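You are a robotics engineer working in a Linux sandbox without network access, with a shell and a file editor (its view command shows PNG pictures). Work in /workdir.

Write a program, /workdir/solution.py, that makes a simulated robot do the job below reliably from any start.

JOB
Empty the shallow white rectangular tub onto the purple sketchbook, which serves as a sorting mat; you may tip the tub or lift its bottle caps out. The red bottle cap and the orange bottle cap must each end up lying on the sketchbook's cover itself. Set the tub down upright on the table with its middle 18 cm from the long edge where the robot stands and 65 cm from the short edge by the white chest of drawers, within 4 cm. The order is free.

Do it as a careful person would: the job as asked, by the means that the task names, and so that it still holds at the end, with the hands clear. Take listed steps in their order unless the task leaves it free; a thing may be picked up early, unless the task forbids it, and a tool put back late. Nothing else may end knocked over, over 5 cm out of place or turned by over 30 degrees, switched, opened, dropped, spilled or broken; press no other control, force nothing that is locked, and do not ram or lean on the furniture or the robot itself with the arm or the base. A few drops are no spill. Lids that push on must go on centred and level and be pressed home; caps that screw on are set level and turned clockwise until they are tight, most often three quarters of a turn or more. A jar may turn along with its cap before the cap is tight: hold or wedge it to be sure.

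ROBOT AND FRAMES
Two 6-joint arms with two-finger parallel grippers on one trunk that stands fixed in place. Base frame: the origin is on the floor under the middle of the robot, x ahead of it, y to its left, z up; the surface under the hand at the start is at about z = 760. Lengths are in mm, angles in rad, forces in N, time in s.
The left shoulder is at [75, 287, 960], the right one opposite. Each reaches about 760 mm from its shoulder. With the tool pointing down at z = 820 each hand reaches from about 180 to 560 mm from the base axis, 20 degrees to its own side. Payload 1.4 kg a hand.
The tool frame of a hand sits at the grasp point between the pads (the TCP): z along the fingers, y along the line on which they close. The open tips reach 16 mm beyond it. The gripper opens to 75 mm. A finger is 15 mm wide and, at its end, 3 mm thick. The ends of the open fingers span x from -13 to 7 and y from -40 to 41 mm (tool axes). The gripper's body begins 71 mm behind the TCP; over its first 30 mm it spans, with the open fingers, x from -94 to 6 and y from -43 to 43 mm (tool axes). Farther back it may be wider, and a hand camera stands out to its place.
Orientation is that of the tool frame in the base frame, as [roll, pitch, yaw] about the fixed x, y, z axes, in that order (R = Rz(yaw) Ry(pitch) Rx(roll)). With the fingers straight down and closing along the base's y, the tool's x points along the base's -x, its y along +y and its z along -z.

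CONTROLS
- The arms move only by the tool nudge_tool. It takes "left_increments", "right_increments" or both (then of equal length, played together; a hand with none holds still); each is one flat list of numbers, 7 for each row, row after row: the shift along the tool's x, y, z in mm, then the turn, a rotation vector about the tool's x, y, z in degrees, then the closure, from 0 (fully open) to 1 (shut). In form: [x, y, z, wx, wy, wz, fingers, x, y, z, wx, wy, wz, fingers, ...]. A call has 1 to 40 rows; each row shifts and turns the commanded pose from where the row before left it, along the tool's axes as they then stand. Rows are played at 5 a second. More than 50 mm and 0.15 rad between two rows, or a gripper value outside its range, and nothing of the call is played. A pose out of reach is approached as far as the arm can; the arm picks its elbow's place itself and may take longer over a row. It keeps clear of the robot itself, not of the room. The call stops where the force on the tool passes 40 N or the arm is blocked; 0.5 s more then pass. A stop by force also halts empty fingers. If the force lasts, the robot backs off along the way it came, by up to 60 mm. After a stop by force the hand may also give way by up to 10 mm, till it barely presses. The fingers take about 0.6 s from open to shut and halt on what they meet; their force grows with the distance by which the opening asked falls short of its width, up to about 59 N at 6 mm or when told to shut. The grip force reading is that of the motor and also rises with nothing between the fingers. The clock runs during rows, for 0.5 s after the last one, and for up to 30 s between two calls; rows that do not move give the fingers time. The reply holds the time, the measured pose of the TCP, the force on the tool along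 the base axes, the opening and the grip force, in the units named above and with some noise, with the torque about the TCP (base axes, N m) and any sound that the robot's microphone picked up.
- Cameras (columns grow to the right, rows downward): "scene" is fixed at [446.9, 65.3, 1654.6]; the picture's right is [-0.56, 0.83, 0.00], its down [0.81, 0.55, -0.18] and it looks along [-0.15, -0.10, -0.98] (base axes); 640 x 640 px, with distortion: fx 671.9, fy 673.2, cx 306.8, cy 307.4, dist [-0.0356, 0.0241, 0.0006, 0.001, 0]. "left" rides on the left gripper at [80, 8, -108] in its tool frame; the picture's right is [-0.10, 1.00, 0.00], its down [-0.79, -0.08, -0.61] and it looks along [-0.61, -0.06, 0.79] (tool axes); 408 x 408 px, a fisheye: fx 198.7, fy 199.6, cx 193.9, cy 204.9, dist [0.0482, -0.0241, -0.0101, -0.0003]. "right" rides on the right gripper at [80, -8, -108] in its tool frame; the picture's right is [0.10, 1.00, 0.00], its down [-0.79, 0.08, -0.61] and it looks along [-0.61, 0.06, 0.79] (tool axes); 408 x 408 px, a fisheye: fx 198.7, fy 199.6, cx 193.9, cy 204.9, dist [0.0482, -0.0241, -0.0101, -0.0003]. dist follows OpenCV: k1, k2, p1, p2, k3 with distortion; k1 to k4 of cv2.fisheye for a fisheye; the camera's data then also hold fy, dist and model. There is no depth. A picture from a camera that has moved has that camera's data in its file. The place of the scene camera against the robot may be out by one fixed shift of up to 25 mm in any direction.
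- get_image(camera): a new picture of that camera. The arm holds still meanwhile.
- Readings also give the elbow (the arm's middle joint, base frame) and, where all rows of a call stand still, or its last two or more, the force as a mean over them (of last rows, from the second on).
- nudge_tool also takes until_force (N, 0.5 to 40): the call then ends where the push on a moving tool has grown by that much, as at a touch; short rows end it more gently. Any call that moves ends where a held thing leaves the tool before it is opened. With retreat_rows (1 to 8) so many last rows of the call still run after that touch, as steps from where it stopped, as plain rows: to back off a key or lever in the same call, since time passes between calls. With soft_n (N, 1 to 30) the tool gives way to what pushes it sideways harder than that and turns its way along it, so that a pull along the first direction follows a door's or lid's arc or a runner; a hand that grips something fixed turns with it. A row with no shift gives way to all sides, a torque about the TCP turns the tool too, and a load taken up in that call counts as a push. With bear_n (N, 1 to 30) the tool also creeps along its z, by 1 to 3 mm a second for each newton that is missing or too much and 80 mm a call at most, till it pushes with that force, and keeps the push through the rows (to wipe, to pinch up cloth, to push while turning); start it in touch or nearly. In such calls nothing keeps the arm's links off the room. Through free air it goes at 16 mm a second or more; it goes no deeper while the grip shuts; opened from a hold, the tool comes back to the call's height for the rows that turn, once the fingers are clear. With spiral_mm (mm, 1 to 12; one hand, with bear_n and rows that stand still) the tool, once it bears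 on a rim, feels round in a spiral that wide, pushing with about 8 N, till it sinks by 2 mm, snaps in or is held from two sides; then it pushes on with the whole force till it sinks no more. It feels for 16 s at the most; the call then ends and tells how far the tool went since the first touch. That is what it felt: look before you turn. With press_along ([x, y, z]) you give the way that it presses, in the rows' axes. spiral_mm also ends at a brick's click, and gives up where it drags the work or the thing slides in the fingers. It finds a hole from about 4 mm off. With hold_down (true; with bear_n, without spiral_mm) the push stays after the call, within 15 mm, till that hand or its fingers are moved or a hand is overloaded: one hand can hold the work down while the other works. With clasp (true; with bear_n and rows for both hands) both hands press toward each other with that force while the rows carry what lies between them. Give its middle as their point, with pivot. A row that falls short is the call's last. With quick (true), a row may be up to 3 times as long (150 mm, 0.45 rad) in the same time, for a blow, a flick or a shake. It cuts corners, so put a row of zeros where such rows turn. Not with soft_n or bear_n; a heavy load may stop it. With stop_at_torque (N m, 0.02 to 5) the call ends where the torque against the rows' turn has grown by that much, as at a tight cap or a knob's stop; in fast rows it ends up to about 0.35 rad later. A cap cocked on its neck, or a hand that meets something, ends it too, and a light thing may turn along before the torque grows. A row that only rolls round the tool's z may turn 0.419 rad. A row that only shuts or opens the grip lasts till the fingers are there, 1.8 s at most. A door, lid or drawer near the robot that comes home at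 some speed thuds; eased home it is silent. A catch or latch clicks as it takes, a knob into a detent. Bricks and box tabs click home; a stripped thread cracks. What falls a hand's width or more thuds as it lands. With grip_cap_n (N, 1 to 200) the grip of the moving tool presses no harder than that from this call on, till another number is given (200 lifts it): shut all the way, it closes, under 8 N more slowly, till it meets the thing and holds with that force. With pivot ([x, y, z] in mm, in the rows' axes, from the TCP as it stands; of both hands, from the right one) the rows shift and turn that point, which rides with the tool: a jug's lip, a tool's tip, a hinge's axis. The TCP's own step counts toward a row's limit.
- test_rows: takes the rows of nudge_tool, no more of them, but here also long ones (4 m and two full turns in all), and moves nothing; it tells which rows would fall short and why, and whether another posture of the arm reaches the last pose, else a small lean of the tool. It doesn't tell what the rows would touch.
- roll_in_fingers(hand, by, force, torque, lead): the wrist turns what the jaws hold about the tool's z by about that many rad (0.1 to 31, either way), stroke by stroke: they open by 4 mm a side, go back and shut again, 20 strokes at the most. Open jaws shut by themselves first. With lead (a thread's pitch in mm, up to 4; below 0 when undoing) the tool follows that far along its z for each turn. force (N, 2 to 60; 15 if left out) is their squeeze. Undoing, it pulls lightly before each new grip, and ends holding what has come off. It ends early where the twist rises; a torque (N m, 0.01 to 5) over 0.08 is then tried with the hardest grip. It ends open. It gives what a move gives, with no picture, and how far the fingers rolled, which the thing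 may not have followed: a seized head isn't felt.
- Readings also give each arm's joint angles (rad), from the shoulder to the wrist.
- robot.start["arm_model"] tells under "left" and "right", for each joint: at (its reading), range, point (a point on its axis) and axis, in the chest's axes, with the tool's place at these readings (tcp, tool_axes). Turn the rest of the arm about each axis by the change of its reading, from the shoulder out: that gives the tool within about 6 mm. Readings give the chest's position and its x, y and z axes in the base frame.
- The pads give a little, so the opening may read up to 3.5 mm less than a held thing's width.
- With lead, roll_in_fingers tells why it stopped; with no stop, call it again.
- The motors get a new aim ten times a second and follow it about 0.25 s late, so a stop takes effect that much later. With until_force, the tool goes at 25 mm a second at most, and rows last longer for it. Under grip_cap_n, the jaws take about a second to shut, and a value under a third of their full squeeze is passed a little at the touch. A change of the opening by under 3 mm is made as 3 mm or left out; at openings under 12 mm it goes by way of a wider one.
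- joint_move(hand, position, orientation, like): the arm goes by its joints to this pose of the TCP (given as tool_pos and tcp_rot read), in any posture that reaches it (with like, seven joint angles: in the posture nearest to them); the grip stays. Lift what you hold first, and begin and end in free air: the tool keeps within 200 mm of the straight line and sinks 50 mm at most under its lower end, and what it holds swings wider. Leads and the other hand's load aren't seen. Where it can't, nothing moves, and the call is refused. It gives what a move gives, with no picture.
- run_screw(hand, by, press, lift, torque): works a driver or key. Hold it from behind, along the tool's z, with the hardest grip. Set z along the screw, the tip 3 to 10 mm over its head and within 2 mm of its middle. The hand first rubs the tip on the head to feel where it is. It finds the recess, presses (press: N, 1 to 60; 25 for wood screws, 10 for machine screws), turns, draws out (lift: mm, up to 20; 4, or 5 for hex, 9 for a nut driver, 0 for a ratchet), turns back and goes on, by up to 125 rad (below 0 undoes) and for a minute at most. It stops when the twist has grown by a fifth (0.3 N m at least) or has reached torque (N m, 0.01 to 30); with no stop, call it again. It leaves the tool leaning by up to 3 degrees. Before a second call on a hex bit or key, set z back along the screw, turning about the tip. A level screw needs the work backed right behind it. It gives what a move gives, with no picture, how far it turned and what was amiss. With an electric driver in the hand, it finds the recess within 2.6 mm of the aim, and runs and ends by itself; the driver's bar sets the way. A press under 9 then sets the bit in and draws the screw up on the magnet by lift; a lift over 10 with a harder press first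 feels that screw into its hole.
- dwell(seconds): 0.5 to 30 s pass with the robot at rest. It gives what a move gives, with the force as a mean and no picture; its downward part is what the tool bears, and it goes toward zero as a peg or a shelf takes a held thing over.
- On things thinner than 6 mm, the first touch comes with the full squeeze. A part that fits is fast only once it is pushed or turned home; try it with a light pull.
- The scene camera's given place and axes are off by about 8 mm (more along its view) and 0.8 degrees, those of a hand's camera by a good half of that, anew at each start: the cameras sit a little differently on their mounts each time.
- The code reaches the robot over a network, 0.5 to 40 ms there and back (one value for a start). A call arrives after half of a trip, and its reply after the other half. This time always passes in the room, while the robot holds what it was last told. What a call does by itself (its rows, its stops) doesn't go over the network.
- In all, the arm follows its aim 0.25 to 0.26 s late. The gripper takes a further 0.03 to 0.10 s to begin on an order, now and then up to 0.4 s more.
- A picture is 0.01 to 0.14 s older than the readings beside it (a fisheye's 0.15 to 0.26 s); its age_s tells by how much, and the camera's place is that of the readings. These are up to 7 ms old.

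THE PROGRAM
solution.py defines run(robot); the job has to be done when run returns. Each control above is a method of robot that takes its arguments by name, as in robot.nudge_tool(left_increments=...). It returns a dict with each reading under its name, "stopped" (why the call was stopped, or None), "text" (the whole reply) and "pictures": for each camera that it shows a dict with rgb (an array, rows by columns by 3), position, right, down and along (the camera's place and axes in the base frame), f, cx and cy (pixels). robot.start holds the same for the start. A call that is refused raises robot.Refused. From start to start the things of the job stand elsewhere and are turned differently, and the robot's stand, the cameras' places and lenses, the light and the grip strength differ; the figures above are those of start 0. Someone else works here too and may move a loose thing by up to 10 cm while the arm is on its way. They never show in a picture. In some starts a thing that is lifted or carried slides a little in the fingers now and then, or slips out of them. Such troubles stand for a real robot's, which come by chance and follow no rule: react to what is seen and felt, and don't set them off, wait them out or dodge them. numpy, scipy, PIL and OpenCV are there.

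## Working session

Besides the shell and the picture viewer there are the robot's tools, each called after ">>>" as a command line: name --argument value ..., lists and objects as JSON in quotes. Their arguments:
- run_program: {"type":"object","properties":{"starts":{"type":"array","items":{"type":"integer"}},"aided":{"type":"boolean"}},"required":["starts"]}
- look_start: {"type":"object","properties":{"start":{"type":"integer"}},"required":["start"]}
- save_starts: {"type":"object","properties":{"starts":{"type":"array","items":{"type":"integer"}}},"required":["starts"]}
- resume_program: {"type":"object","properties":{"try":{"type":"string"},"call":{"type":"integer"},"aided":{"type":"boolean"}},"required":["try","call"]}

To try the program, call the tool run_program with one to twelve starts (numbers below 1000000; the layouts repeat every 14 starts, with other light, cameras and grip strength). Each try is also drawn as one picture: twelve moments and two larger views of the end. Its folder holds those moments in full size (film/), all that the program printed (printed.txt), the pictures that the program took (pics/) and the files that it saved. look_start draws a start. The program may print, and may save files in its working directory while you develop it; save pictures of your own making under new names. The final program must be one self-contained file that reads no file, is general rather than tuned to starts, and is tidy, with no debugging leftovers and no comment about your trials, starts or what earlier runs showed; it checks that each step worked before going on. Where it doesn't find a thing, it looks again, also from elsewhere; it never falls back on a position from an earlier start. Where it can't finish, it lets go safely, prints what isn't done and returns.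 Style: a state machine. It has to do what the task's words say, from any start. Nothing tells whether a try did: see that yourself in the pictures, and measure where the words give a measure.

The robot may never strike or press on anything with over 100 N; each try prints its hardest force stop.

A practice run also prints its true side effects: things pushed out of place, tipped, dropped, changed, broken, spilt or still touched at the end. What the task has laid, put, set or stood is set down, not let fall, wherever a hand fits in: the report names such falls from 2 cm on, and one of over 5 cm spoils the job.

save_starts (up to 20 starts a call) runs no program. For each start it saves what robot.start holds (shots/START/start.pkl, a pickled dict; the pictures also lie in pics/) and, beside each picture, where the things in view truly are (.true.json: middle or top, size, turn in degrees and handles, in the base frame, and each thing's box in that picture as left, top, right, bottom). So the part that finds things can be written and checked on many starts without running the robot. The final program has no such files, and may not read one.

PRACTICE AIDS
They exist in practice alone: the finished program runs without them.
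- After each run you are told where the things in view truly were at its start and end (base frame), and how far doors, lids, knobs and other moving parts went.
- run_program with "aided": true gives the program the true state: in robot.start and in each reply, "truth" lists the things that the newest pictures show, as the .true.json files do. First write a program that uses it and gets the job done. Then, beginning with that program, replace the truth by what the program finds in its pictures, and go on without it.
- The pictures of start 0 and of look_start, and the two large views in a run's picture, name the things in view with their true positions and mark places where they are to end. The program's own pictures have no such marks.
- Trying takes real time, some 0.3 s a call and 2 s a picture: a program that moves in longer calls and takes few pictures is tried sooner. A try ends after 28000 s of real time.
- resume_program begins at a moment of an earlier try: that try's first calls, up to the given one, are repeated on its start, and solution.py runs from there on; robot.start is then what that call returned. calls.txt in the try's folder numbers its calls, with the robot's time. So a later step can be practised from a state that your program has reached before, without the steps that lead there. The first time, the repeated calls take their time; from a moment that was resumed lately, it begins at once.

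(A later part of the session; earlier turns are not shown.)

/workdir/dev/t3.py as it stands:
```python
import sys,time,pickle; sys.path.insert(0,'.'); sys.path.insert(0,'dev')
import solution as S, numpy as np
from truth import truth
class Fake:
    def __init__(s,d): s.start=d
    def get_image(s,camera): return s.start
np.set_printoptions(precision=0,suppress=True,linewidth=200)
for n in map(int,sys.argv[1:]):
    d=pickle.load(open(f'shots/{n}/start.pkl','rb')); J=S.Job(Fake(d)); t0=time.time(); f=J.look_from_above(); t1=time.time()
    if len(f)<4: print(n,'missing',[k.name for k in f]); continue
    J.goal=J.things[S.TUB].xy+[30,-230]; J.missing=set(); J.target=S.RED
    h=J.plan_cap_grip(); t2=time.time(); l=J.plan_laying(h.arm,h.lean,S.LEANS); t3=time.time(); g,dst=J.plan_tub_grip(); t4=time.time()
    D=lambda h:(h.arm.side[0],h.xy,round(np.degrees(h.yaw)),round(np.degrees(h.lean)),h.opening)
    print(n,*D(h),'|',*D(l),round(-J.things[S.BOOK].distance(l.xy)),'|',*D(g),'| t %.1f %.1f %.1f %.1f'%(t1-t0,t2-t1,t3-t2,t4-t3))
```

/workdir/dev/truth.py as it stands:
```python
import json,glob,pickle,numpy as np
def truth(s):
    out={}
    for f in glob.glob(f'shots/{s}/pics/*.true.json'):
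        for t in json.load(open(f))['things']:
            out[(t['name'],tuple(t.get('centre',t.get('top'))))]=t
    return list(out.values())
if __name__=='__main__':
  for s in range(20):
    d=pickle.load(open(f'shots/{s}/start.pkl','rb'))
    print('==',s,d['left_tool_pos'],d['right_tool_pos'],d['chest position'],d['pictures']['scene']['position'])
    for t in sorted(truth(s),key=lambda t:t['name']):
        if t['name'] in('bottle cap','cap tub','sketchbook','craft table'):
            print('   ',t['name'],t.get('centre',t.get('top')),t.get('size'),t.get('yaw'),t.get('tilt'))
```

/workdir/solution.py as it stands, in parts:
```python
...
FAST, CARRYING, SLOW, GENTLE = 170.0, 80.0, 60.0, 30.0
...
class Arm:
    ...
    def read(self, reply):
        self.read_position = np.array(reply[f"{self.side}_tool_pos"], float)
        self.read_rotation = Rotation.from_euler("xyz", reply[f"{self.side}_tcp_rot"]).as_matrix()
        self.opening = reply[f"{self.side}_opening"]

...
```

```bash
cd /workdir && wc -l solution.py && sed -n 1,420p solution.py
```

```text
1032 solution.py
"""Empty the white tub onto the purple sketchbook and set the tub down at its place.

The scene camera finds the things roughly. The hand cameras, calibrated on the fingertips,
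measure them closely and also show how the hand is truly tilted. Each cap is lifted out and
laid on the cover; then the tub is pinched by a wall and carried to the place that is measured
from the table's edges. Lengths are in mm, angles in rad, places in the robot's base frame.
"""
from dataclasses import dataclass, replace
from enum import Enum, auto
from itertools import product

import cv2
import numpy as np
from scipy.optimize import least_squares
from scipy.spatial.transform import Rotation

# The table. The chest of drawers stands by the short edge on the robot's left.
TABLE_Z = 760.0
TABLE_TRIM = 12.0           # width of the wooden border round the blue top
FROM_LONG_EDGE = 180.0
FROM_SHORT_EDGE = 650.0

# The gripper, in tool axes.
FINGERTIP = np.array([7.0, 0.0, 16.0])      # the corner of the tips that the hand camera sees
PAD = np.array([0.0, 0.0, 12.0])            # the middle of the pads' lowest part
CAMERA = np.array([80.0, 0.0, -108.0])
FULL_OPENING = 75.0

# Heights of the fingertips.
HOVER_Z = TABLE_Z + 58
TRAVEL_Z = TABLE_Z + 55
CARRY_Z = TABLE_Z + 42      # a cap just clears the tub's rim
PINCH_Z = TABLE_Z + 10
TUB_LIFT = 20.0

# Speeds (mm/s), grips (N) and gaps.
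FAST, CARRYING, SLOW, GENTLE = 170.0, 80.0, 60.0, 30.0
CAP_GRIP, TUB_GRIP = 14.0, 22.0
PINCH_OPENING = 34.0
RELEASE_GAP = 16.0
ROOM = 12.0                 # a gap that is wide enough
CLEAR_OF_TRUNK = 170.0      # the least x for a hand or its camera
LEANS = tuple(np.radians([0, 8, 15, 22, 29, 35]))
BEST_LEAN = np.radians(15)

# Places for the left hand; the right one's are mirrored.
PARKING = ((260, 340, 950), (240, 450, 980))
LOOKOUTS = ((300, 150, 960), (430, 170, 960), (400, 330, 960))
CALIBRATION_PLACES = ((320, 330), (370, 290), (320, 250), (380, 370))
WORK_AREA = np.array([480.0, 0.0])

MAX_TRIES = 6
MAX_SETBACKS = 16

UP = np.array([0.0, 0.0, 1.0])
GRAZING = 0.36              # slope of a line of sight below which colours and places mislead


def turn(vector):
    """The rotation matrix of a rotation vector."""
    return cv2.Rodrigues(np.asarray(vector, float))[0]


def turn_vector(matrix):
    return Rotation.from_matrix(matrix).as_rotvec()


def heading(angle):
    return np.array([np.cos(angle), np.sin(angle)])


def at_height(xy, z):
    xy = np.asarray(xy, float)
    return np.concatenate([xy, np.full(xy.shape[:-1] + (1,), z)], axis=-1)


def apart(a, b):
    """The level distance between two places."""
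    return float(np.hypot(a[0] - b[0], a[1] - b[1]))


def square_grid(half, step):
    count = int(np.ceil(half / step))
    ticks = np.arange(-count, count + 1) * step
    return np.stack(np.meshgrid(ticks, ticks, indexing="ij"), axis=-1)


# ---------------------------------------------------------------------------- the things

@dataclass(frozen=True)
class Shape:
    name: str
    length: float
    width: float
    height: float
    colour: str
    against: tuple          # colours that show where the thing is not
    coloured_from: float    # height from which it has its colour
    is_round: bool = False


TUB = Shape("tub", 150, 105, 30, "pale", ("blue", "purple"), 0)
BOOK = Shape("sketchbook", 210, 155, 13, "purple", ("blue", "pale"), 13)
RED = Shape("red cap", 30, 30, 12, "red", ("blue", "purple", "pale"), 0, True)
ORANGE = Shape("orange cap", 31, 31, 17, "orange", ("blue", "purple", "pale"), 0, True)
CAPS = (RED, ORANGE)
TUB_WALL = 2.0
LEAST_SEEN = {TUB: 0.35, BOOK: 0.35, RED: 0.65, ORANGE: 0.65}


@dataclass(frozen=True)
class Thing:
    shape: Shape
    xy: np.ndarray
    yaw: float = 0.0        # direction of its length
    base: float = TABLE_Z

    @property
    def top(self):
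        return self.base + self.shape.height

    @property
    def axes(self):
        return np.array([heading(self.yaw), heading(self.yaw + np.pi / 2)])

    def distance(self, xy):
        """How far places lie outside the footprint; below zero inside it."""
        offset = np.asarray(xy)[..., :2] - self.xy
        if self.shape.is_round:
            return np.linalg.norm(offset, axis=-1) - self.shape.width / 2
        beyond = np.abs(offset @ self.axes.T) - [self.shape.length / 2, self.shape.width / 2]
        return np.linalg.norm(np.maximum(beyond, 0), axis=-1) + np.minimum(beyond.max(axis=-1), 0)

    def miss(self, origin, rays):
        """How far rays pass outside the coloured body; zero for those that graze it."""
        levels = np.unique(np.linspace(self.base + self.shape.coloured_from, self.top, 7))
        return np.min([self.distance(meet_level(origin, rays, z)) for z in levels], axis=0)


def meet_level(origin, rays, z):
    return origin[:2] + rays[:, :2] * ((z - origin[2]) / np.minimum(rays[:, 2], -0.02))[:, None]


# ---------------------------------------------------------------------------- seeing

def colour_masks(rgb):
    smooth = cv2.GaussianBlur(rgb.astype(np.float32) / 255, (0, 0), 0.7)
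    hue, saturation, value = cv2.split(cv2.cvtColor(smooth, cv2.COLOR_RGB2HSV))
    bluish = (hue > 178) & (hue < 225) & (saturation > 0.5)
    table = value[bluish & (value > 0.08)]
    value = value / (np.median(table) if table.size else 0.5)
    lit = value > 0.2
    purple = lit & (hue > 245) & (hue < 325) & (saturation > 0.22) & (saturation < 0.7)
    return {
        "blue": lit & bluish,
        "purple": purple,
        "red": lit & ((hue > 345) | (hue < 10)) & (saturation > 0.48),
        "orange": lit & (hue > 13) & (hue < 36) & (saturation > 0.56),
        "wood": lit & (hue > 15) & (hue < 50) & (saturation > 0.3),
        "pale": (value > 0.52) & (saturation < 0.42) & ~purple,
    }


def border(inner, outer, gap=3.5):
    """The pixels, to half a pixel, where one mask gives way to another."""
    to_inner, to_outer = (cv2.distanceTransform((~mask).astype(np.uint8), cv2.DIST_L2, 5)
                          for mask in (inner, outer))
    side, near = to_inner < to_outer, to_inner + to_outer <= gap
    across = np.argwhere((side[:, 1:] != side[:, :-1]) & near[:, 1:] & near[:, :-1]) + [0, 0.5]
    along = np.argwhere((side[1:] != side[:-1]) & near[1:] & near[:-1]) + [0.5, 0]
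    return np.vstack([across, along])[:, ::-1]


class View:
    """A picture, its colours and the pose of the camera that took it."""

    def __init__(self, picture):
        self.rgb = picture["rgb"]
        self.position = np.array(picture["position"], float)
        axes = np.column_stack([picture["right"], picture["down"], picture["along"]])
        self.axes = Rotation.from_matrix(axes).as_matrix()
        self.fisheye = picture.get("model") == "fisheye"
        self.dist = np.array(picture.get("dist", np.zeros(5)), float)
        self.lens = np.array([[picture["f"], 0, picture["cx"]],
                              [0, picture.get("fy", picture["f"]), picture["cy"]], [0, 0, 1]])
        self.masks = colour_masks(self.rgb)

    def shift(self, pivot, rotation, offset):
        """Turn the camera about a point, then move it."""
        self.position = pivot + rotation @ (self.position - pivot) + offset
        self.axes = rotation @ self.axes

    def pixels(self, points):
        """Where points show in the picture; far outside it for those out of view."""
        x, y, depth = np.moveaxis((points - self.position) @ self.axes, -1, 0)
        ahead = np.hypot(x, y) < 2.5 * depth
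        x, y = (np.where(ahead, v / np.maximum(depth, 1e-6), 0) for v in (x, y))
        k, r2 = self.dist, x * x + y * y + 1e-12
        if self.fisheye:
            angle = np.arctan(np.sqrt(r2))
            scale = angle * np.polyval([*k[::-1], 1], angle ** 2) / np.sqrt(r2)
            x, y = x * scale, y * scale
        else:
            scale = np.polyval([k[4], k[1], k[0], 1], r2)
            x, y = (x * scale + 2 * k[2] * x * y + k[3] * (r2 + 2 * x * x),
                    y * scale + 2 * k[3] * x * y + k[2] * (r2 + 2 * y * y))
        pixels = np.stack([x, y], axis=-1) * np.diag(self.lens)[:2] + self.lens[:2, 2]
        return np.where(ahead[..., None], pixels, -1e3)

    def rays(self, pixels):
        if len(pixels) == 0:
            return np.zeros((0, 3))
        undistort = cv2.fisheye.undistortPoints if self.fisheye else cv2.undistortPoints
        flat = undistort(np.array(pixels, float).reshape(-1, 1, 2), self.lens, self.dist)
        rays = at_height(flat.reshape(-1, 2), 1.0) @ self.axes.T
        return rays / np.linalg.norm(rays, axis=1, keepdims=True)

    def sides(self, shape):
        """The masks that speak for and against a thing."""
        return self.masks[shape.colour], np.any([self.masks[c] for c in shape.against], axis=0)

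    def evidence(self, shape, base, grid):
        """For a grid of places: 1 where the thing may stand, -1 where it doesn't, 0 if hidden."""
        inner, outer = self.sides(shape)
        votes = inner.astype(np.float32) - outer
        maps = [cv2.remap(votes, self.pixels(at_height(grid, base + z)).astype(np.float32), None,
                          cv2.INTER_LINEAR) for z in (shape.coloured_from, shape.height)]
        steep = np.linalg.norm(grid - self.position[:2], axis=-1) < (self.position[2] - base) / GRAZING
        return np.minimum(*maps) * steep

    def search(self, shape, base, around, radius):
        """The pose within a radius that suits the picture best."""
        step, rim = max(2.0, shape.width / 32), shape.width / 5
        half = np.hypot(shape.length, shape.width) / 2 + rim
        grid, patch = square_grid(radius + half, step), square_grid(half, step)
        evidence = self.evidence(shape, base, grid + around)
        away = np.linalg.norm(grid, axis=-1) / radius
        handicap = np.where(away > 1, 9.0, 0.03 * away)
        best, found = -np.inf, None
        for yaw in [0.0] if shape.is_round else np.radians(np.arange(0, 180, 5)):
            distance = Thing(shape, np.zeros(2), yaw).distance(patch)
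            kernel = np.where(distance < 0, 1.0, -1.0 * (distance < rim)) / np.sum(distance < 0)
            score = cv2.filter2D(evidence, -1, kernel, borderType=cv2.BORDER_CONSTANT) - handicap
            peak = np.unravel_index(np.argmax(score), score.shape)
            if score[peak] > best:
                best, found = score[peak], Thing(shape, around + grid[peak], yaw, base)
        return found

    def agreement(self, thing):
        """The share of a thing that is seen, and the share that the picture contradicts."""
        shape = thing.shape
        grid = thing.xy + square_grid(shape.length, shape.width / 30)
        evidence, distance = self.evidence(shape, thing.base, grid), thing.distance(grid)
        inside, around = evidence[distance < -2], evidence[(distance > 3) & (distance < shape.width / 4)]
        return np.mean(inside > 0.5), max(np.mean(inside < -0.5), np.mean(around > 0.5))

    def outline(self, thing, within):
        """Rays through the thing's outline, with the pixels that a mm makes on each."""
        rays = self.rays(border(*self.sides(thing.shape)))
        rays = rays[(rays[:, 2] < -GRAZING) & (np.abs(thing.miss(self.position, rays)) < within)]
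        if thing.shape.is_round:        # a wall of the tub may hide the near side
            reach = np.linalg.norm(meet_level(self.position, rays, thing.top) - self.position[:2], axis=1)
            rays = rays[reach > apart(thing.xy, self.position) - thing.shape.width / 6]
        rays = rays[::max(1, len(rays) // 200)]
        return rays, self.lens[0, 0] * np.abs(rays[:, 2]) ** 1.5 / (self.position[2] - thing.top)

    def fit(self, things, pivot, tilt_doubt, height_doubt):
        """Fit things to their outlines, and with them the camera's tilt about a pivot and its
        height. The camera is corrected; returns the things, the rotation and the rise."""
        rotation, rise = np.eye(3), 0.0
        doubt = np.array([tilt_doubt, tilt_doubt, height_doubt] + [20, 20, 0.3] * len(things))
        so_far = np.zeros(len(doubt))
        for within, softness in ((22.0, 5.0), (8.0, 1.5)):
            outlines = [self.outline(thing, within) for thing in things]

            def moved(x):
                return [replace(thing, xy=thing.xy + change[:2], yaw=thing.yaw + change[2])
                        for thing, change in zip(things, x[3:].reshape(-1, 3))]

            def residuals(x):
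                tilt = turn([x[0], x[1], 0])
                origin = pivot + (rise + x[2]) * UP + tilt @ (self.position - pivot - rise * UP)
                parts = [(so_far + x) / doubt]
                for thing, (rays, scale) in zip(moved(x), outlines):
                    error = thing.miss(origin, rays @ tilt.T) * scale / softness
                    parts.append(0.5 * softness * np.sign(error) * np.sqrt(np.log1p(error ** 2)))
                return np.concatenate(parts)

            x = least_squares(residuals, np.zeros(len(doubt)), x_scale=doubt, max_nfev=25).x
            tilt = turn([x[0], x[1], 0])
            self.shift(pivot + rise * UP, tilt, x[2] * UP)
            things, rotation, rise, so_far = moved(x), tilt @ rotation, rise + x[2], so_far + x
        return things, rotation, rise

    def table_edge(self, outward, near):
        """The place on a table edge that is nearest to `near`, or None if the edge isn't seen.
        `outward` is roughly the direction in which the edge faces."""
        rays = self.rays(border(self.masks["blue"], self.masks["wood"], gap=5.0))
        points = meet_level(self.position, rays[rays[:, 2] < -0.35], TABLE_Z)
        if len(points) < 40:
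            return None
        votes = []
        for angle in outward + np.radians(np.arange(-30, 30.1, 0.5)):
            offsets = np.sort(points @ heading(angle))
            counts = np.searchsorted(offsets, offsets + 8) - np.arange(len(offsets))
            votes.append((counts.max(), angle, offsets[counts.argmax()] + 4))
        _, angle, offset = max(votes)
        points = points[np.abs(points @ heading(angle) - offset) < 6]
        middle = points.mean(axis=0)
        along, normal = np.linalg.svd(points - middle, full_matrices=False)[2]
        if len(points) < 40 or np.ptp(np.percentile(points @ along, [10, 90])) < 80:
            return None
        normal = normal * np.sign(normal @ heading(outward))
        return middle + along * ((near - middle) @ along) + normal * TABLE_TRIM

    def fingertip(self, expected):
        """The pixel of a fingertip's point, or None unless it shows clearly against the table."""
        left, top = np.round(expected).astype(int) - 22
        window = np.s_[top:top + 52, left:left + 44]
        blue = cv2.GaussianBlur(self.rgb[window][..., 2].astype(np.float32), (0, 0), 0.6)
        blue = cv2.resize(blue, None, fx=4, fy=4, interpolation=cv2.INTER_CUBIC)
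        dark = blue < (np.percentile(blue, 3) + np.median(blue[:88])) / 2
        count, labels, stats, _ = cv2.connectedComponentsWithStats(dark.astype(np.uint8))
        if count < 2:
            return None
        rows, columns = np.nonzero(labels == 1 + np.argmax(stats[1:, cv2.CC_STAT_AREA]))
        point = columns[rows < rows.min() + 12]
        tip = np.array([left + (point.mean() + 0.5) / 4 - 0.5, top + rows.min() / 4 - 0.5])
        column, row = np.round(tip).astype(int)
        clear = self.masks["blue"][row - 7:row - 2, column - 6:column + 7].mean() > 0.9
        return tip if clear and np.ptp(point) < 36 else None


# ---------------------------------------------------------------------------- the arms

class Setback(Exception):
    """A step didn't work out."""


def tool_rotation(yaw, lean):
    """Fingers down, leaning forward by `lean`, with `yaw` as the forward direction."""
    return turn([0, 0, yaw]) @ turn([0, -lean, 0]) @ np.diag([-1.0, 1.0, -1.0])


def hand_points(opening):
    """Points on the fingers and under the camera, in tool axes."""
    fingers = [(x, side * (opening / 2 + y), FINGERTIP[2] - up)
               for up in range(0, 45, 7)
               for x in np.linspace(FINGERTIP[0], -4 - 1.05 * up, 5)
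               for y in (0, 3 + 0.2 * up) for side in (-1, 1)]
    return np.vstack([fingers, CAMERA + np.array([[18, -20, 8], [18, 20, 8]])])


class Chain:
    """An arm's joints, to tell which poses it reaches with room to spare."""

    def __init__(self, start, side):
        model = start["arm_model"][side]
        chest, origin = np.array(start["chest axes"]).T, np.array(start["chest position"])
        used = [i for i, axis in enumerate(model["axis"]) if any(axis)]
        self.at = np.array(model["at"])[used]
        self.low, self.high = (np.array(model["range"])[used] + [0.1, -0.1]).T
        self.low[2] = 0.55              # the elbow stays bent
        self.points = np.array(model["point"])[used] @ chest.T + origin
        self.axes = np.array(model["axis"])[used] @ chest.T
        self.position = chest @ model["tcp"] + origin
        self.rotation = chest @ np.array(model["tool_axes"]).T

    def bearing(self, xy):
        return np.arctan2(xy[1] - self.points[0, 1], xy[0] - self.points[0, 0])

    def reaches(self, position, rotation):
        if min(position[0], (position + rotation @ CAMERA)[0]) < CLEAR_OF_TRUNK:
            return False
        angles = self.at.copy()
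        for _ in range(25):
            spin, offset, axes, points = np.eye(3), np.zeros(3), [], []
            for point, axis, change in zip(self.points, self.axes, angles - self.at):
                axes.append(spin @ axis)
                points.append(spin @ point + offset)
                spin = spin @ turn(axis * change)
                offset = points[-1] - spin @ point
            tcp = spin @ self.position + offset
            error = np.r_[position - tcp, 200 * turn_vector(rotation @ (spin @ self.rotation).T)]
            if np.linalg.norm(error) < 1:
                return True
            jacobian = np.vstack([np.cross(axes, tcp - np.array(points)).T, 200 * np.array(axes).T])
            step = np.linalg.solve(jacobian.T @ jacobian + 100 * np.eye(6), jacobian.T @ error)
            angles = np.clip(angles + step / max(1, np.abs(step).max() / 0.5), self.low, self.high)
        return False


class Arm:
    """One arm. Its poses are the motors' readings, corrected by the tilt and the height that
    its camera last showed."""

    def __init__(self, robot, side):
        self.robot, self.side = robot, side
        self.outward = 1 if side == "left" else -1
        self.chain = Chain(robot.start, side)
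        self.tilt, self.rise = np.eye(3), 0.0
        self.camera_offset = np.zeros(3)
        self.closure = 0.0
        self.read(robot.start)
        self.aim_here()

    def read(self, reply):
        self.read_position = np.array(reply[f"{self.side}_tool_pos"], float)
        self.read_rotation = Rotation.from_euler("xyz", reply[f"{self.side}_tcp_rot"]).as_matrix()
        self.opening = reply[f"{self.side}_opening"]

    def aim_here(self):
        self.aim_position, self.aim_rotation = self.read_position, self.read_rotation

    @property
    def position(self):
        return self.read_position + self.rise * UP

    @property
    def rotation(self):
```

```bash
cd /workdir && sed -n 420,760p solution.py
```

```text
    def rotation(self):
        return self.tilt @ self.read_rotation

    @property
    def tip_height(self):
        return (self.position + self.rotation @ FINGERTIP)[2]

    def play(self, rows, **options):
        for first in range(0, len(rows), 40):
            flat = [float(v) for row in rows[first:first + 40] for v in (*row, self.closure)]
            reply = self.robot.nudge_tool(**{f"{self.side}_increments": flat}, **options)
            self.read(reply)
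            if reply["stopped"]:
                self.aim_here()
                raise Setback(reply["stopped"])

    def nudge(self, shift, spin=np.zeros(3), speed=SLOW):
        """Shift the aim (base axes) and turn it (tool axes), then come to rest."""
        count = int(max(1, np.ceil(np.linalg.norm(shift) * 0.2 / speed), np.ceil(np.linalg.norm(spin) / 0.1)))
        rows = []
        for _ in range(count):
            rows.append(np.r_[shift @ self.aim_rotation, np.degrees(spin)] / count)
            self.aim_rotation = self.aim_rotation @ turn(spin / count)
        self.aim_position = self.aim_position + shift
        self.play(rows + [np.zeros(6)])

    def move(self, position, rotation=None, speed=SLOW):
        wanted = self.aim_rotation if rotation is None else self.tilt.T @ rotation
        self.nudge(position - self.rise * UP - self.aim_position,
                   turn_vector(self.aim_rotation.T @ wanted), speed)
        if np.linalg.norm(self.position - position) > 25:
            self.aim_here()
            raise Setback(f"the {self.side} hand fell short of {position.round()}")

    def settle(self, position, within=1.5):
        """Work off what friction leaves of the way to a place."""
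        for _ in range(4):
            error = position - self.position
            lead = self.aim_position + error - (position - self.rise * UP)
            if np.linalg.norm(error) < within or np.linalg.norm(lead) > 16:
                return
            self.nudge(error)

    def lift(self, tip_height):
        """Go straight up until the fingertips are at least this high."""
        if self.tip_height < tip_height:
            goal = self.position + (tip_height - self.tip_height) * UP
            self.move(goal)
            self.settle(goal, within=3)

    def touch_down(self, drop):
        """Go down until the tool rests lightly on something that lies about `drop` below it.
        Returns how much farther than that it went."""
        expected = self.read_position[2] - drop
        self.nudge((expected - 4 - self.aim_position[2]) * UP, speed=GENTLE)
        while self.read_position[2] > expected - 20:
            before = self.read_position[2]
            if before - self.aim_position[2] > 20:
                break
            self.nudge(-4 * UP, speed=GENTLE)
            if before - self.read_position[2] < 1.2 and self.read_position[2] - self.aim_position[2] > 10:
                break
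        self.nudge(max(0.0, self.read_position[2] - self.aim_position[2] - 5) * UP)
        return expected - self.read_position[2]

    def open_to(self, opening):
        self.closure = 1 - min(opening, FULL_OPENING) / FULL_OPENING
        self.play([np.zeros(6)] * 2)

    def shut(self, force):
        self.closure = 1.0
        self.play([np.zeros(6)] * 4, grip_cap_n=force)

    def park(self, place=PARKING[0]):
        goal = np.array(place) * [1, self.outward, 1]
        if np.linalg.norm(self.position - goal) > 20:
            self.lift(TRAVEL_Z)
            self.move(goal, tool_rotation(0, 0), FAST)

    def view(self):
        view = View(self.robot.get_image(camera=self.side)["pictures"][self.side])
        view.position += self.read_rotation @ self.camera_offset
        view.shift(self.read_position, self.tilt, self.rise * UP)
        return view

    def calibrate(self):
        """Find where the camera sits from where it sees the open fingertips."""
        view = self.view()
        tips = [self.position + self.rotation @ (FINGERTIP + [0, side * (self.opening / 2 + 2), 0])
                for side in (-1, 1)]
        pixels = [view.fingertip(view.pixels(tip)) for tip in tips]
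        if any(pixel is None for pixel in pixels):
            return False
        across = np.array([np.eye(3) - np.outer(ray, ray) for ray in view.rays(pixels)])
        sides = np.concatenate([a @ (tip - view.position) for a, tip in zip(across, tips)])
        offset = np.linalg.lstsq(np.vstack(across), sides, rcond=None)[0]
        if np.abs(np.vstack(across) @ offset - sides).max() > 1.5 or np.linalg.norm(offset) > 25:
            return False
        self.camera_offset = self.camera_offset + offset @ self.rotation
        return True


# ---------------------------------------------------------------------------- the job

@dataclass(frozen=True)
class Hold:
    """A way to hold the hand at a place."""
    arm: Arm
    xy: np.ndarray
    yaw: float
    lean: float
    opening: float

    @property
    def rotation(self):
        return tool_rotation(self.yaw, self.lean)

    def position(self, tip_height):
        """The TCP's place with the pads over xy and the fingertips at this height."""
        pad, tip = self.rotation @ PAD, self.rotation @ FINGERTIP
        return at_height(self.xy - pad[:2], tip_height - tip[2])

    def reachable(self):
        return all(self.arm.chain.reaches(self.position(z), self.rotation) for z in (TABLE_Z, HOVER_Z))

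    def clearance(self, tip_height, things):
        """The least gap between the hand and these things, the tub being hollow."""
        points = self.position(tip_height) + hand_points(self.opening) @ self.rotation.T
        gaps = [ROOM]
        for thing in things:
            distance = thing.distance(points[points[:, 2] < thing.top + 4])
            within = thing.shape is TUB and thing.distance(self.xy) < 0
            gaps.extend(-distance - TUB_WALL if within else distance)
        return min(gaps)


def cheapest_reachable(costed_holds):
    return next((hold for _, hold in sorted(costed_holds, key=lambda pair: pair[0]) if hold.reachable()), None)


class State(Enum):
    CALIBRATE = auto()
    MEASURE_TABLE = auto()
    SURVEY = auto()
    APPROACH_CAP = auto()
    GRIP_CAP = auto()
    CARRY_CAP = auto()
    LAY_CAP = auto()
    APPROACH_TUB = auto()
    GRIP_TUB = auto()
    CARRY_TUB = auto()
    SET_TUB = auto()
    LET_GO = auto()
    FINISH = auto()


class Job:
    """The state machine. Each state is the method of its name, which returns the next state or
    raises Setback; a setback leads through LET_GO to a new survey."""

    def __init__(self, robot):
        self.robot = robot
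        self.left, self.right = self.arms = Arm(robot, "left"), Arm(robot, "right")
        self.things = {}                    # where each thing was last seen
        self.missing = {TUB, BOOK, *CAPS}   # what the last survey didn't find
        self.scene_shift = np.zeros(2)      # from the scene camera's places to the hands'
        self.scene_tub = None
        self.goal = None
        self.tries = {shape: 0 for shape in (TUB, *CAPS)}
        self.target = None                  # the shape that is being moved
        self.hold = None
        self.carried_at = None              # how far the held thing's foot is below the fingertips
        self.destination = None

    def run(self):
        state, setbacks = State.CALIBRATE, 0
        while state is not State.FINISH:
            try:
                state = getattr(self, state.name.lower())()
            except (Setback, self.robot.Refused) as trouble:
                print(f"{state.name}: {trouble}")
                setbacks += 1
                stuck = state is State.LET_GO and setbacks > MAX_SETBACKS
                state = State.FINISH if stuck else State.LET_GO
                self.giving_up = setbacks > MAX_SETBACKS
        self.report()

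    # -- finding things

    def floor_at(self, xy, things):
        """The height of what a cap would lie on at this place."""
        if TUB in things and things[TUB].distance(xy) < 0:
            return things[TUB].base + TUB_WALL
        if BOOK in things and things[BOOK].distance(xy) < 0:
            return things[BOOK].top
        return TABLE_Z

    def spot(self, view, shapes):
        """The rough poses of those of these things that a view shows."""
        found = {}
        for shape in shapes:
            known = {**self.things, **found}
            last = known.get(shape)
            if shape is TUB and last is None:
                last = next((known[cap] for cap in CAPS if cap in known), None)
                if last is None:
                    continue
            wide = last is None or (shape is not TUB and not view.fisheye)
            around, radius = (WORK_AREA, 500) if wide else (last.xy, 140)
            base = self.floor_at(around, known) if shape.is_round else TABLE_Z
            thing = view.search(shape, base, around, radius)
            if shape.is_round and self.floor_at(thing.xy, known) != base:
                thing = view.search(shape, self.floor_at(thing.xy, known), thing.xy, 40)
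            seen, contradicted = view.agreement(thing)
            if seen > LEAST_SEEN[shape] - 0.1 and contradicted < 0.35:
                found[shape] = thing
        return list(found.values())

    def measure(self, view, shapes, arm=None):
        """Measure those of these things that a view shows, and correct the arm that took it."""
        things = self.spot(view, shapes)
        pose = view.position, view.axes
        while things:
            view.position, view.axes = pose
            doubts = (0.06, 5.0) if arm else (1e-4, 0.01)
            fitted, tilt, rise = view.fit(things, arm.position if arm else view.position, *doubts)
            good = [seen > LEAST_SEEN[thing.shape] and contradicted < 0.2
                    for thing, (seen, contradicted) in zip(fitted, map(view.agreement, fitted))]
            if all(good):
                if arm:
                    arm.tilt, arm.rise = tilt @ arm.tilt, arm.rise + rise
                found = {thing.shape: thing for thing in fitted}
                self.things.update(found)
                return found
            things = [thing for thing, ok in zip(things, good) if ok]
        return {}

    def look(self, arm, shapes):
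        """Measure things with a hand's camera. The tub also ties the scene camera to the hands."""
        found = self.measure(arm.view(), shapes, arm)
        if TUB in found and self.scene_tub is not None:
            shift = self.scene_shift + found[TUB].xy - self.scene_tub
            if np.linalg.norm(shift) < 45:
                for shape in self.things.keys() - found.keys():
                    thing = self.things[shape]
                    self.things[shape] = replace(thing, xy=thing.xy + shift - self.scene_shift)
                self.scene_shift = shift
        self.scene_tub = None
        return found

    def look_from_above(self):
        view = View(self.robot.get_image(camera="scene")["pictures"]["scene"])
        view.position[:2] += self.scene_shift
        if TUB not in self.things:
            self.measure(view, CAPS)
        found = self.measure(view, (TUB, BOOK, *CAPS))
        self.scene_tub = found[TUB].xy if TUB in found else None
        return found

    def others(self, shape):
        return [thing for thing in self.things.values() if thing.shape is not shape]

    def on_cover(self, shape):
        if self.missing & {shape, BOOK}:
            return False
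        cap = self.things[shape]
        return (self.things[BOOK].distance(cap.xy) < -shape.width / 2 - 2
                and all(other.distance(cap.xy) > 8 for other in self.others(shape) if other.shape is not BOOK))

    def tub_error(self):
        return np.inf if TUB in self.missing or self.goal is None else apart(self.things[TUB].xy, self.goal)

    # -- planning

    def plan_laying(self, arm, lean, leans=()):
        """A hold over a free place well within the cover, if need be with one of `leans`."""
        book, options = self.things[BOOK], []
        obstacles = [thing for thing in self.others(self.target) if thing.shape is not BOOK]
        for xy in (book.xy + square_grid(BOOK.length / 2, 16) @ book.axes).reshape(-1, 2):
            margin = -book.distance(xy)
            if margin < 24 or any(thing.distance(xy) < 32 for thing in obstacles):
                continue
            for new_lean in {lean, *leans}:
                hold = Hold(arm, xy, arm.chain.bearing(xy), new_lean, self.target.width + RELEASE_GAP)
                clearance = hold.clearance(book.top, obstacles)
                if clearance > 5:
                    options.append((0.2 * apart(xy, arm.chain.points[0]) - min(margin, 44) - clearance
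                                    + 150 * abs(new_lean - lean), hold))
        return cheapest_reachable(options)

    def plan_relay(self, arm, lean):
        """A hold over a free place on the table from which the other arm can take the cap."""
        options = []
        for xy in (self.goal + [-20, 120] + square_grid(100, 25)).reshape(-1, 2):
            room = min(thing.distance(xy) for thing in self.others(self.target))
            if room > 50 and abs(xy[0] - self.goal[0]) < 70:
                options.append((abs(xy[1]) - min(room, 80),
                                Hold(arm, xy, arm.chain.bearing(xy), lean, self.target.width + RELEASE_GAP)))
        return cheapest_reachable(options)

    def plan_cap_grip(self):
        cap, options = self.things[self.target], []
        obstacles = [thing for thing in self.others(self.target) if thing.top > cap.base]
        for arm, lean in product(self.arms, LEANS):
            laying = self.plan_laying(arm, lean)
            margin = -self.things[BOOK].distance(laying.xy) if laying else 0
            cost = 30 * abs(lean - BEST_LEAN) - 0.8 * min(margin, 40) + (60 if arm is self.right and not laying else 0)
            for yaw, gap in product(np.radians(np.arange(-120, 121, 10)), (24, 12)):
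                hold = Hold(arm, cap.xy, yaw, lean, cap.shape.width + gap)
                clearance = hold.clearance(cap.base, obstacles)
                if clearance > -2:
                    options.append((cost + 8 * abs(yaw - arm.chain.bearing(cap.xy)) - 4 * clearance - gap, hold))
        return cheapest_reachable(options)

    def wall_hold(self, arm, wall, yaw, lean):
        """A hold on the middle of the wall that faces the direction `wall`, nearest to `yaw`."""
        tub = self.things[TUB]
        quarter = round((wall - tub.yaw) / (np.pi / 2))
        facing = tub.yaw + quarter * np.pi / 2
        half = (TUB.width if quarter % 2 else TUB.length) / 2 - TUB_WALL / 2
        along = facing + np.pi / 2
        along += np.pi * round((yaw - along) / np.pi)
        return Hold(arm, tub.xy + half * heading(facing), along, lean, PINCH_OPENING)

    def plan_tub_grip(self):
        """A hold on a wall and where it can take the tub: to the goal, or else halfway."""
        tub = self.things[TUB]
        for share in (1.0, 0.5):
            way, options = share * (self.goal - tub.xy), []
            for arm, quarter, aside, lean in product(self.arms, range(4), (-0.8, 0.8), LEANS):
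                bearing = arm.chain.bearing(tub.xy)
                hold = self.wall_hold(arm, tub.yaw + quarter * np.pi / 2, bearing + aside, lean)
                there = replace(hold, xy=hold.xy + way)
                clearance = min(h.clearance(PINCH_Z, self.others(TUB)) for h in (hold, there))
                if clearance > 2 and there.reachable():
                    options.append((30 * abs(lean - BEST_LEAN) + 8 * abs(hold.yaw - bearing) - 2 * clearance
                                    + 0.1 * apart(hold.xy, tub.xy) + 0.05 * apart(there.xy, arm.chain.points[0]), hold))
            hold = cheapest_reachable(options)
            if hold:
                return hold, tub.xy + way
        return None, None
```

```bash
cd /workdir && sed -n 760,1300p solution.py
```

```text
        return None, None

    def plan_tub_way(self, start):
        """The places by which the tub's middle goes: straight, or round the sketchbook."""
        tub, end = self.things[TUB], self.destination
        body = (square_grid(1, 0.25).reshape(-1, 2) * [TUB.length / 2, TUB.width / 2]) @ tub.axes

        def room(via):
            places = np.vstack([np.linspace(start, via, 10), np.linspace(via, end, 10)])[:, None] + body
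            return min(ROOM, *(thing.distance(places).min() for thing in self.others(TUB)))

        nearer = min(start[0], end[0])
        vias = [(start + end) / 2, np.array([start[0], end[1]]), np.array([end[0], start[1]]),
                np.array([nearer - 25, (start[1] + end[1]) / 2])]
        return max(vias, key=lambda via: round(room(via) / 3)), end

    # -- the states

    def calibrate(self):
        for arm in self.arms:
            arm.open_to(FULL_OPENING)
            for x, y in CALIBRATION_PLACES:
                arm.move(np.array([x, y * arm.outward, TRAVEL_Z + 20]), tool_rotation(0, 0), FAST)
                if arm.calibrate():
                    break
            else:
                raise Setback(f"the {arm.side} camera doesn't show its fingertips")
        return State.MEASURE_TABLE

    def find_edge(self, arm, outward):
        """A place on the table edge facing `outward`, and the view; measured from close by."""
        for _ in range(6):
            view = arm.view()
            place = view.table_edge(outward, arm.position[:2])
            if place is None:
                xy = arm.position[:2] + 70 * heading(outward)
            else:
                xy = place - 25 * heading(outward)
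            xy[0] = max(xy[0], CLEAR_OF_TRUNK + CAMERA[0] + 10)
            if place is not None and apart(xy, arm.position) < 25:
                return place
            arm.move(at_height(xy, TRAVEL_Z + 5), tool_rotation(0, 0), FAST)
        raise Setback("an edge of the table isn't to be seen")

    def measure_table(self):
        short = self.find_edge(self.left, np.pi / 2)
        corner = self.find_edge(self.left, np.pi)
        self.right.move(at_height([self.right.position[0], short[1] - FROM_SHORT_EDGE], TRAVEL_Z + 5), speed=FAST)
        long = self.find_edge(self.right, np.pi)
        along = (corner - long) / apart(corner, long)
        inward = np.array([along[1], -along[0]])
        self.goal = long + FROM_LONG_EDGE * inward + ((short - long) @ along - FROM_SHORT_EDGE) * along
        print(f"the tub's place is at {self.goal.round()}")
        return State.SURVEY

    def survey(self):
        self.missing = {TUB, BOOK, *CAPS}
        for place in PARKING:
            for arm in self.arms:
                arm.park(place)
            self.missing -= self.look_from_above().keys()
            if not self.missing:
                break
        for arm, place in product(self.arms, LOOKOUTS):
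            if self.missing:
                arm.park(place)
                self.missing -= self.look(arm, (TUB, BOOK, *CAPS)).keys()
                arm.park()
        for shape in CAPS:
            if not (self.missing & {shape, BOOK} or self.on_cover(shape)) and self.begin(shape):
                return State.APPROACH_CAP
        if TUB not in self.missing and self.tub_error() > 22 and self.begin(TUB):
            return State.APPROACH_TUB
        return State.FINISH

    def begin(self, shape):
        self.target, self.hold = shape, None
        self.tries[shape] += 1
        return self.tries[shape] <= MAX_TRIES

    def hover(self, hold):
        """Bring a hand over a hold, the other one being out of the way."""
        if hold is None:
            raise Setback(f"no hand can take the {self.target.name} where it is")
        if self.hold is not None and self.hold.arm is not hold.arm:
            self.hold.arm.park()
        self.hold = hold
        hold.arm.move(hold.position(HOVER_Z), hold.rotation, FAST)
        if abs(hold.arm.opening - hold.opening) > 3:
            hold.arm.open_to(hold.opening)
        found = self.look(hold.arm, (TUB, BOOK, *CAPS))
        if self.target not in found:
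            raise Setback(f"the {self.target.name} isn't under the hand")
        return found[self.target]

    def approach_cap(self):
        for _ in range(4):
            cap = self.hover(self.plan_cap_grip())
            hold = replace(self.hold, xy=cap.xy)
            obstacles = [thing for thing in self.others(cap.shape) if thing.top > cap.base]
            if apart(cap.xy, self.hold.xy) < 15 and hold.clearance(cap.base, obstacles) > -2 and hold.reachable():
                self.hold = hold
                return State.GRIP_CAP
        raise Setback(f"the hand doesn't get over the {self.target.name}")

    def cap_offset(self, arm):
        """Measure the cap between the open fingers; returns the way from the pads to it."""
        view, last = arm.view(), self.things[self.target]
        (cap,), _, _ = view.fit([last], arm.position, 1e-4, 0.01)
        if len(view.outline(cap, 2.0)[0]) < 20 or apart(cap.xy, last.xy) > 12:
            raise Setback(f"the {cap.shape.name} isn't between the fingers")
        self.things[cap.shape] = cap
        return cap.xy - (arm.position + arm.rotation @ PAD)[:2]

    def grip_cap(self):
        hold, arm, cap = self.hold, self.hold.arm, self.things[self.target]
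        arm.move(hold.position(HOVER_Z - 8), hold.rotation)
        arm.settle(hold.position(HOVER_Z - 12), within=3)
        arm.move(hold.position(cap.base + 5))
        for _ in range(3):
            offset = self.cap_offset(arm)
            if np.linalg.norm(offset) < 2:
                break
            arm.settle(arm.position + at_height(offset, 0.0))
        beyond = arm.touch_down(arm.tip_height - cap.base)
        print("touch", round(beyond, 1), "offset", self.cap_offset(arm).round(1))
        if beyond < -8:
            raise Setback(f"the fingers don't get down beside the {cap.shape.name}")
        arm.rise += cap.base - arm.tip_height
        arm.shut(CAP_GRIP)
        self.carried_at = 0.0
        self.check_cap_held()
        return State.CARRY_CAP

    def check_cap_held(self):
        if not self.target.width - 8 < self.hold.arm.opening < self.target.width + 4:
            raise Setback(f"the {self.target.name} isn't in the fingers")

    def carry_cap(self):
        arm, lean = self.hold.arm, self.hold.lean
        arm.lift(CARRY_Z)
        for _ in range(4):
            self.check_cap_held()
            hold = self.plan_laying(arm, lean, LEANS)
            self.destination = BOOK if hold else None
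            self.hold = hold = hold or self.plan_relay(arm, lean) or self.hold
            arm.move(hold.position(CARRY_Z), hold.rotation, CARRYING)
            if self.destination is None:
                return State.LAY_CAP
            found = self.look(arm, [shape for shape in (TUB, BOOK, *CAPS) if shape is not self.target])
            if BOOK not in found and BOOK not in self.look_from_above():
                continue
            under = (arm.position + arm.rotation @ PAD)[:2]
            book, = (thing for thing in self.others(self.target) if thing.shape is BOOK)
            if (BOOK in found and book.distance(under) < max(-32, self.planned_margin(hold))
                    and all(t.distance(under) > 26 for t in self.others(self.target) if t.shape is not BOOK)):
                return State.LAY_CAP
        raise Setback("no place on the cover is under the hand")

    def planned_margin(self, hold):
        return -22

    def lay_cap(self):
        arm = self.hold.arm
        self.check_cap_held()
        under = (arm.position + arm.rotation @ PAD)[:2]
        floor = self.floor_at(under, self.things)
        beyond = arm.touch_down(arm.tip_height - floor)
        print("laid", self.target.name, under.round(), "touch", round(beyond, 1), "margin", -self.things[BOOK].distance(under).round())
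        self.things[self.target] = Thing(self.target, under, base=floor)
        self.release(self.target.width + RELEASE_GAP)
        return State.SURVEY

    def release(self, opening):
        self.hold.arm.open_to(opening)
        self.carried_at = None
        self.hold.arm.lift(HOVER_Z)

    def approach_tub(self):
        for _ in range(4):
            planned, self.destination = self.plan_tub_grip()
            before = self.things[TUB]
            tub = self.hover(planned)
            if self.tub_error() < 12:
                return State.SURVEY
            wall = np.arctan2(*(planned.xy - before.xy)[::-1])
            hold = self.wall_hold(planned.arm, wall, planned.yaw, planned.lean)
            if apart(hold.xy, planned.xy) < 20 and abs(hold.yaw - planned.yaw) < 0.15 and hold.reachable():
                self.hold = hold
                return State.GRIP_TUB
        raise Setback("the hand doesn't get over the tub's wall")

    def grip_tub(self):
        hold, arm = self.hold, self.hold.arm
        arm.move(hold.position(HOVER_Z - 8), hold.rotation)
        arm.settle(hold.position(HOVER_Z - 12), within=3)
        arm.move(hold.position(PINCH_Z))
        arm.settle(hold.position(PINCH_Z), within=2)
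        if arm.tip_height > PINCH_Z + 6:
            raise Setback("the fingers don't get down beside the tub's wall")
        self.carried_at = arm.tip_height - TABLE_Z
        arm.shut(TUB_GRIP)
        print("pinch", arm.opening, round(self.carried_at, 1))
        if arm.opening > TUB_WALL + 4:
            raise Setback("the fingers don't shut on the tub's wall")
        self.tub_in_hand = (at_height(self.things[TUB].xy, TABLE_Z) - arm.position) @ arm.rotation
        return State.CARRY_TUB

    def measure_held_tub(self):
        """See how the tub sits in the fingers. Returns the TCP's pose at which it would stand
        flat on the table, with its middle where the returned tub has it."""
        arm = self.hold.arm
        view = arm.view()
        lifted = arm.tip_height - self.carried_at - TABLE_Z
        view.shift(arm.position, np.eye(3), -lifted * UP)
        pivot = arm.position - lifted * UP
        rough = view.search(TUB, TABLE_Z, (arm.position + arm.rotation @ self.tub_in_hand)[:2], 50)
        (tub,), tilt, rise = view.fit([rough], pivot, 0.2, 20.0)
        seen, contradicted = view.agreement(tub)
        print("held", round(lifted, 1), np.degrees(turn_vector(tilt)).round(1), round(rise, 1), round(seen, 2), round(contradicted, 2), tub.xy.round())
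        if seen < 0.2 or contradicted > 0.2 or rise > max(8.0, 0.6 * lifted):
            raise Setback("the tub didn't come along")
        self.things[TUB] = tub
        return pivot + rise * UP, tilt @ arm.rotation

    def carry_tub(self):
        arm = self.hold.arm
        arm.lift(arm.tip_height + TUB_LIFT)
        standing, rotation = self.measure_held_tub()
        start = self.things[TUB].xy
        for xy in self.plan_tub_way(start):
            self.things[TUB] = replace(self.things[TUB], xy=xy)
            arm.move(standing + at_height(xy - start, TUB_LIFT), rotation, CARRYING)
        return State.SET_TUB

    def set_tub(self):
        arm = self.hold.arm
        standing, rotation = self.measure_held_tub()
        standing = standing + at_height(self.destination - self.things[TUB].xy, 0.0)
        arm.move(standing + 8 * UP, rotation)
        beyond = arm.touch_down(arm.position[2] - standing[2])
        self.things[TUB] = replace(self.things[TUB], xy=self.destination)
        self.release(PINCH_OPENING)
        self.look(arm, (TUB,))
        print("set", round(beyond, 1), self.things[TUB].xy.round())
        return State.SURVEY

    def let_go(self):
        """Set down whatever a hand still holds, open it and take the hands away."""
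        if self.carried_at is not None:
            arm = self.hold.arm
            floor = self.floor_at(arm.position[:2], self.things) if self.target.is_round else TABLE_Z
            drop, self.carried_at = arm.tip_height - self.carried_at - floor, None
            if self.target is TUB or arm.opening > 8:
                arm.touch_down(drop)
        for arm in self.arms:
            if arm.closure == 1:
                arm.open_to(arm.opening + (PINCH_OPENING if self.target is TUB else RELEASE_GAP))
            arm.park()
        if self.giving_up:
            return State.FINISH
        return State.CALIBRATE if self.goal is None else State.SURVEY

    def report(self):
        undone = [f"the {shape.name} isn't seen lying on the sketchbook" for shape in CAPS if not self.on_cover(shape)]
        if self.tub_error() > 40:
            undone.append("the tub isn't seen at its place")
        print("NOT DONE: " + "; ".join(undone) if undone else
              f"done: both caps lie on the sketchbook, the tub stands {self.tub_error():.0f} mm from its place")


def run(robot):
    Job(robot).run()
```

```bash
cd /workdir && python3 - <<'EOF'
import re
s=open('solution.py').read()
s=s.replace('''        count = int(max(1, np.ceil(np.linalg.norm(shift) * 0.2 / speed), np.ceil(np.linalg.norm(spin) / 0.1)))
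''','''        count = int(np.ceil(max(1, np.linalg.norm(shift) / (ROW_TIME * speed), np.linalg.norm(spin) / ROW_TURN)))
''')
s=s.replace('''FAST, CARRYING, SLOW, GENTLE = 170.0, 80.0, 60.0, 30.0
''','''FAST, CARRYING, SLOW, GENTLE = 170.0, 80.0, 60.0, 30.0
ROW_TIME, ROW_TURN = 0.2, 0.1
''')
s=s.replace('''        self.destination = None

    def run(self):''','''        self.destination = None
        self.tub_in_hand = None
        self.giving_up = False

    def run(self):''')
s=s.replace('''                state = getattr(self, state.name.lower())()
''','''                print("--", state.name, self.robot_time())
                state = getattr(self, state.name.lower())()
''')
s=s.replace('''    # -- finding things
''','''    def robot_time(self):
        return max(arm.time for arm in self.arms)

    # -- finding things
''')
s=s.replace('''        self.opening = reply[f"{self.side}_opening"]
''','''        self.opening = reply[f"{self.side}_opening"]
        self.time = reply["time_s"]
''')
open('solution.py','w').write(s)
EOF
python3 dev/t3.py 0
```

```text
0 l [390.  59.] 0 22 42 | l [574. 123.] -19 22 46.0 45 | r [348.  28.] 90 15 34.0 | t 0.7 2.2 0.1 0.4
```

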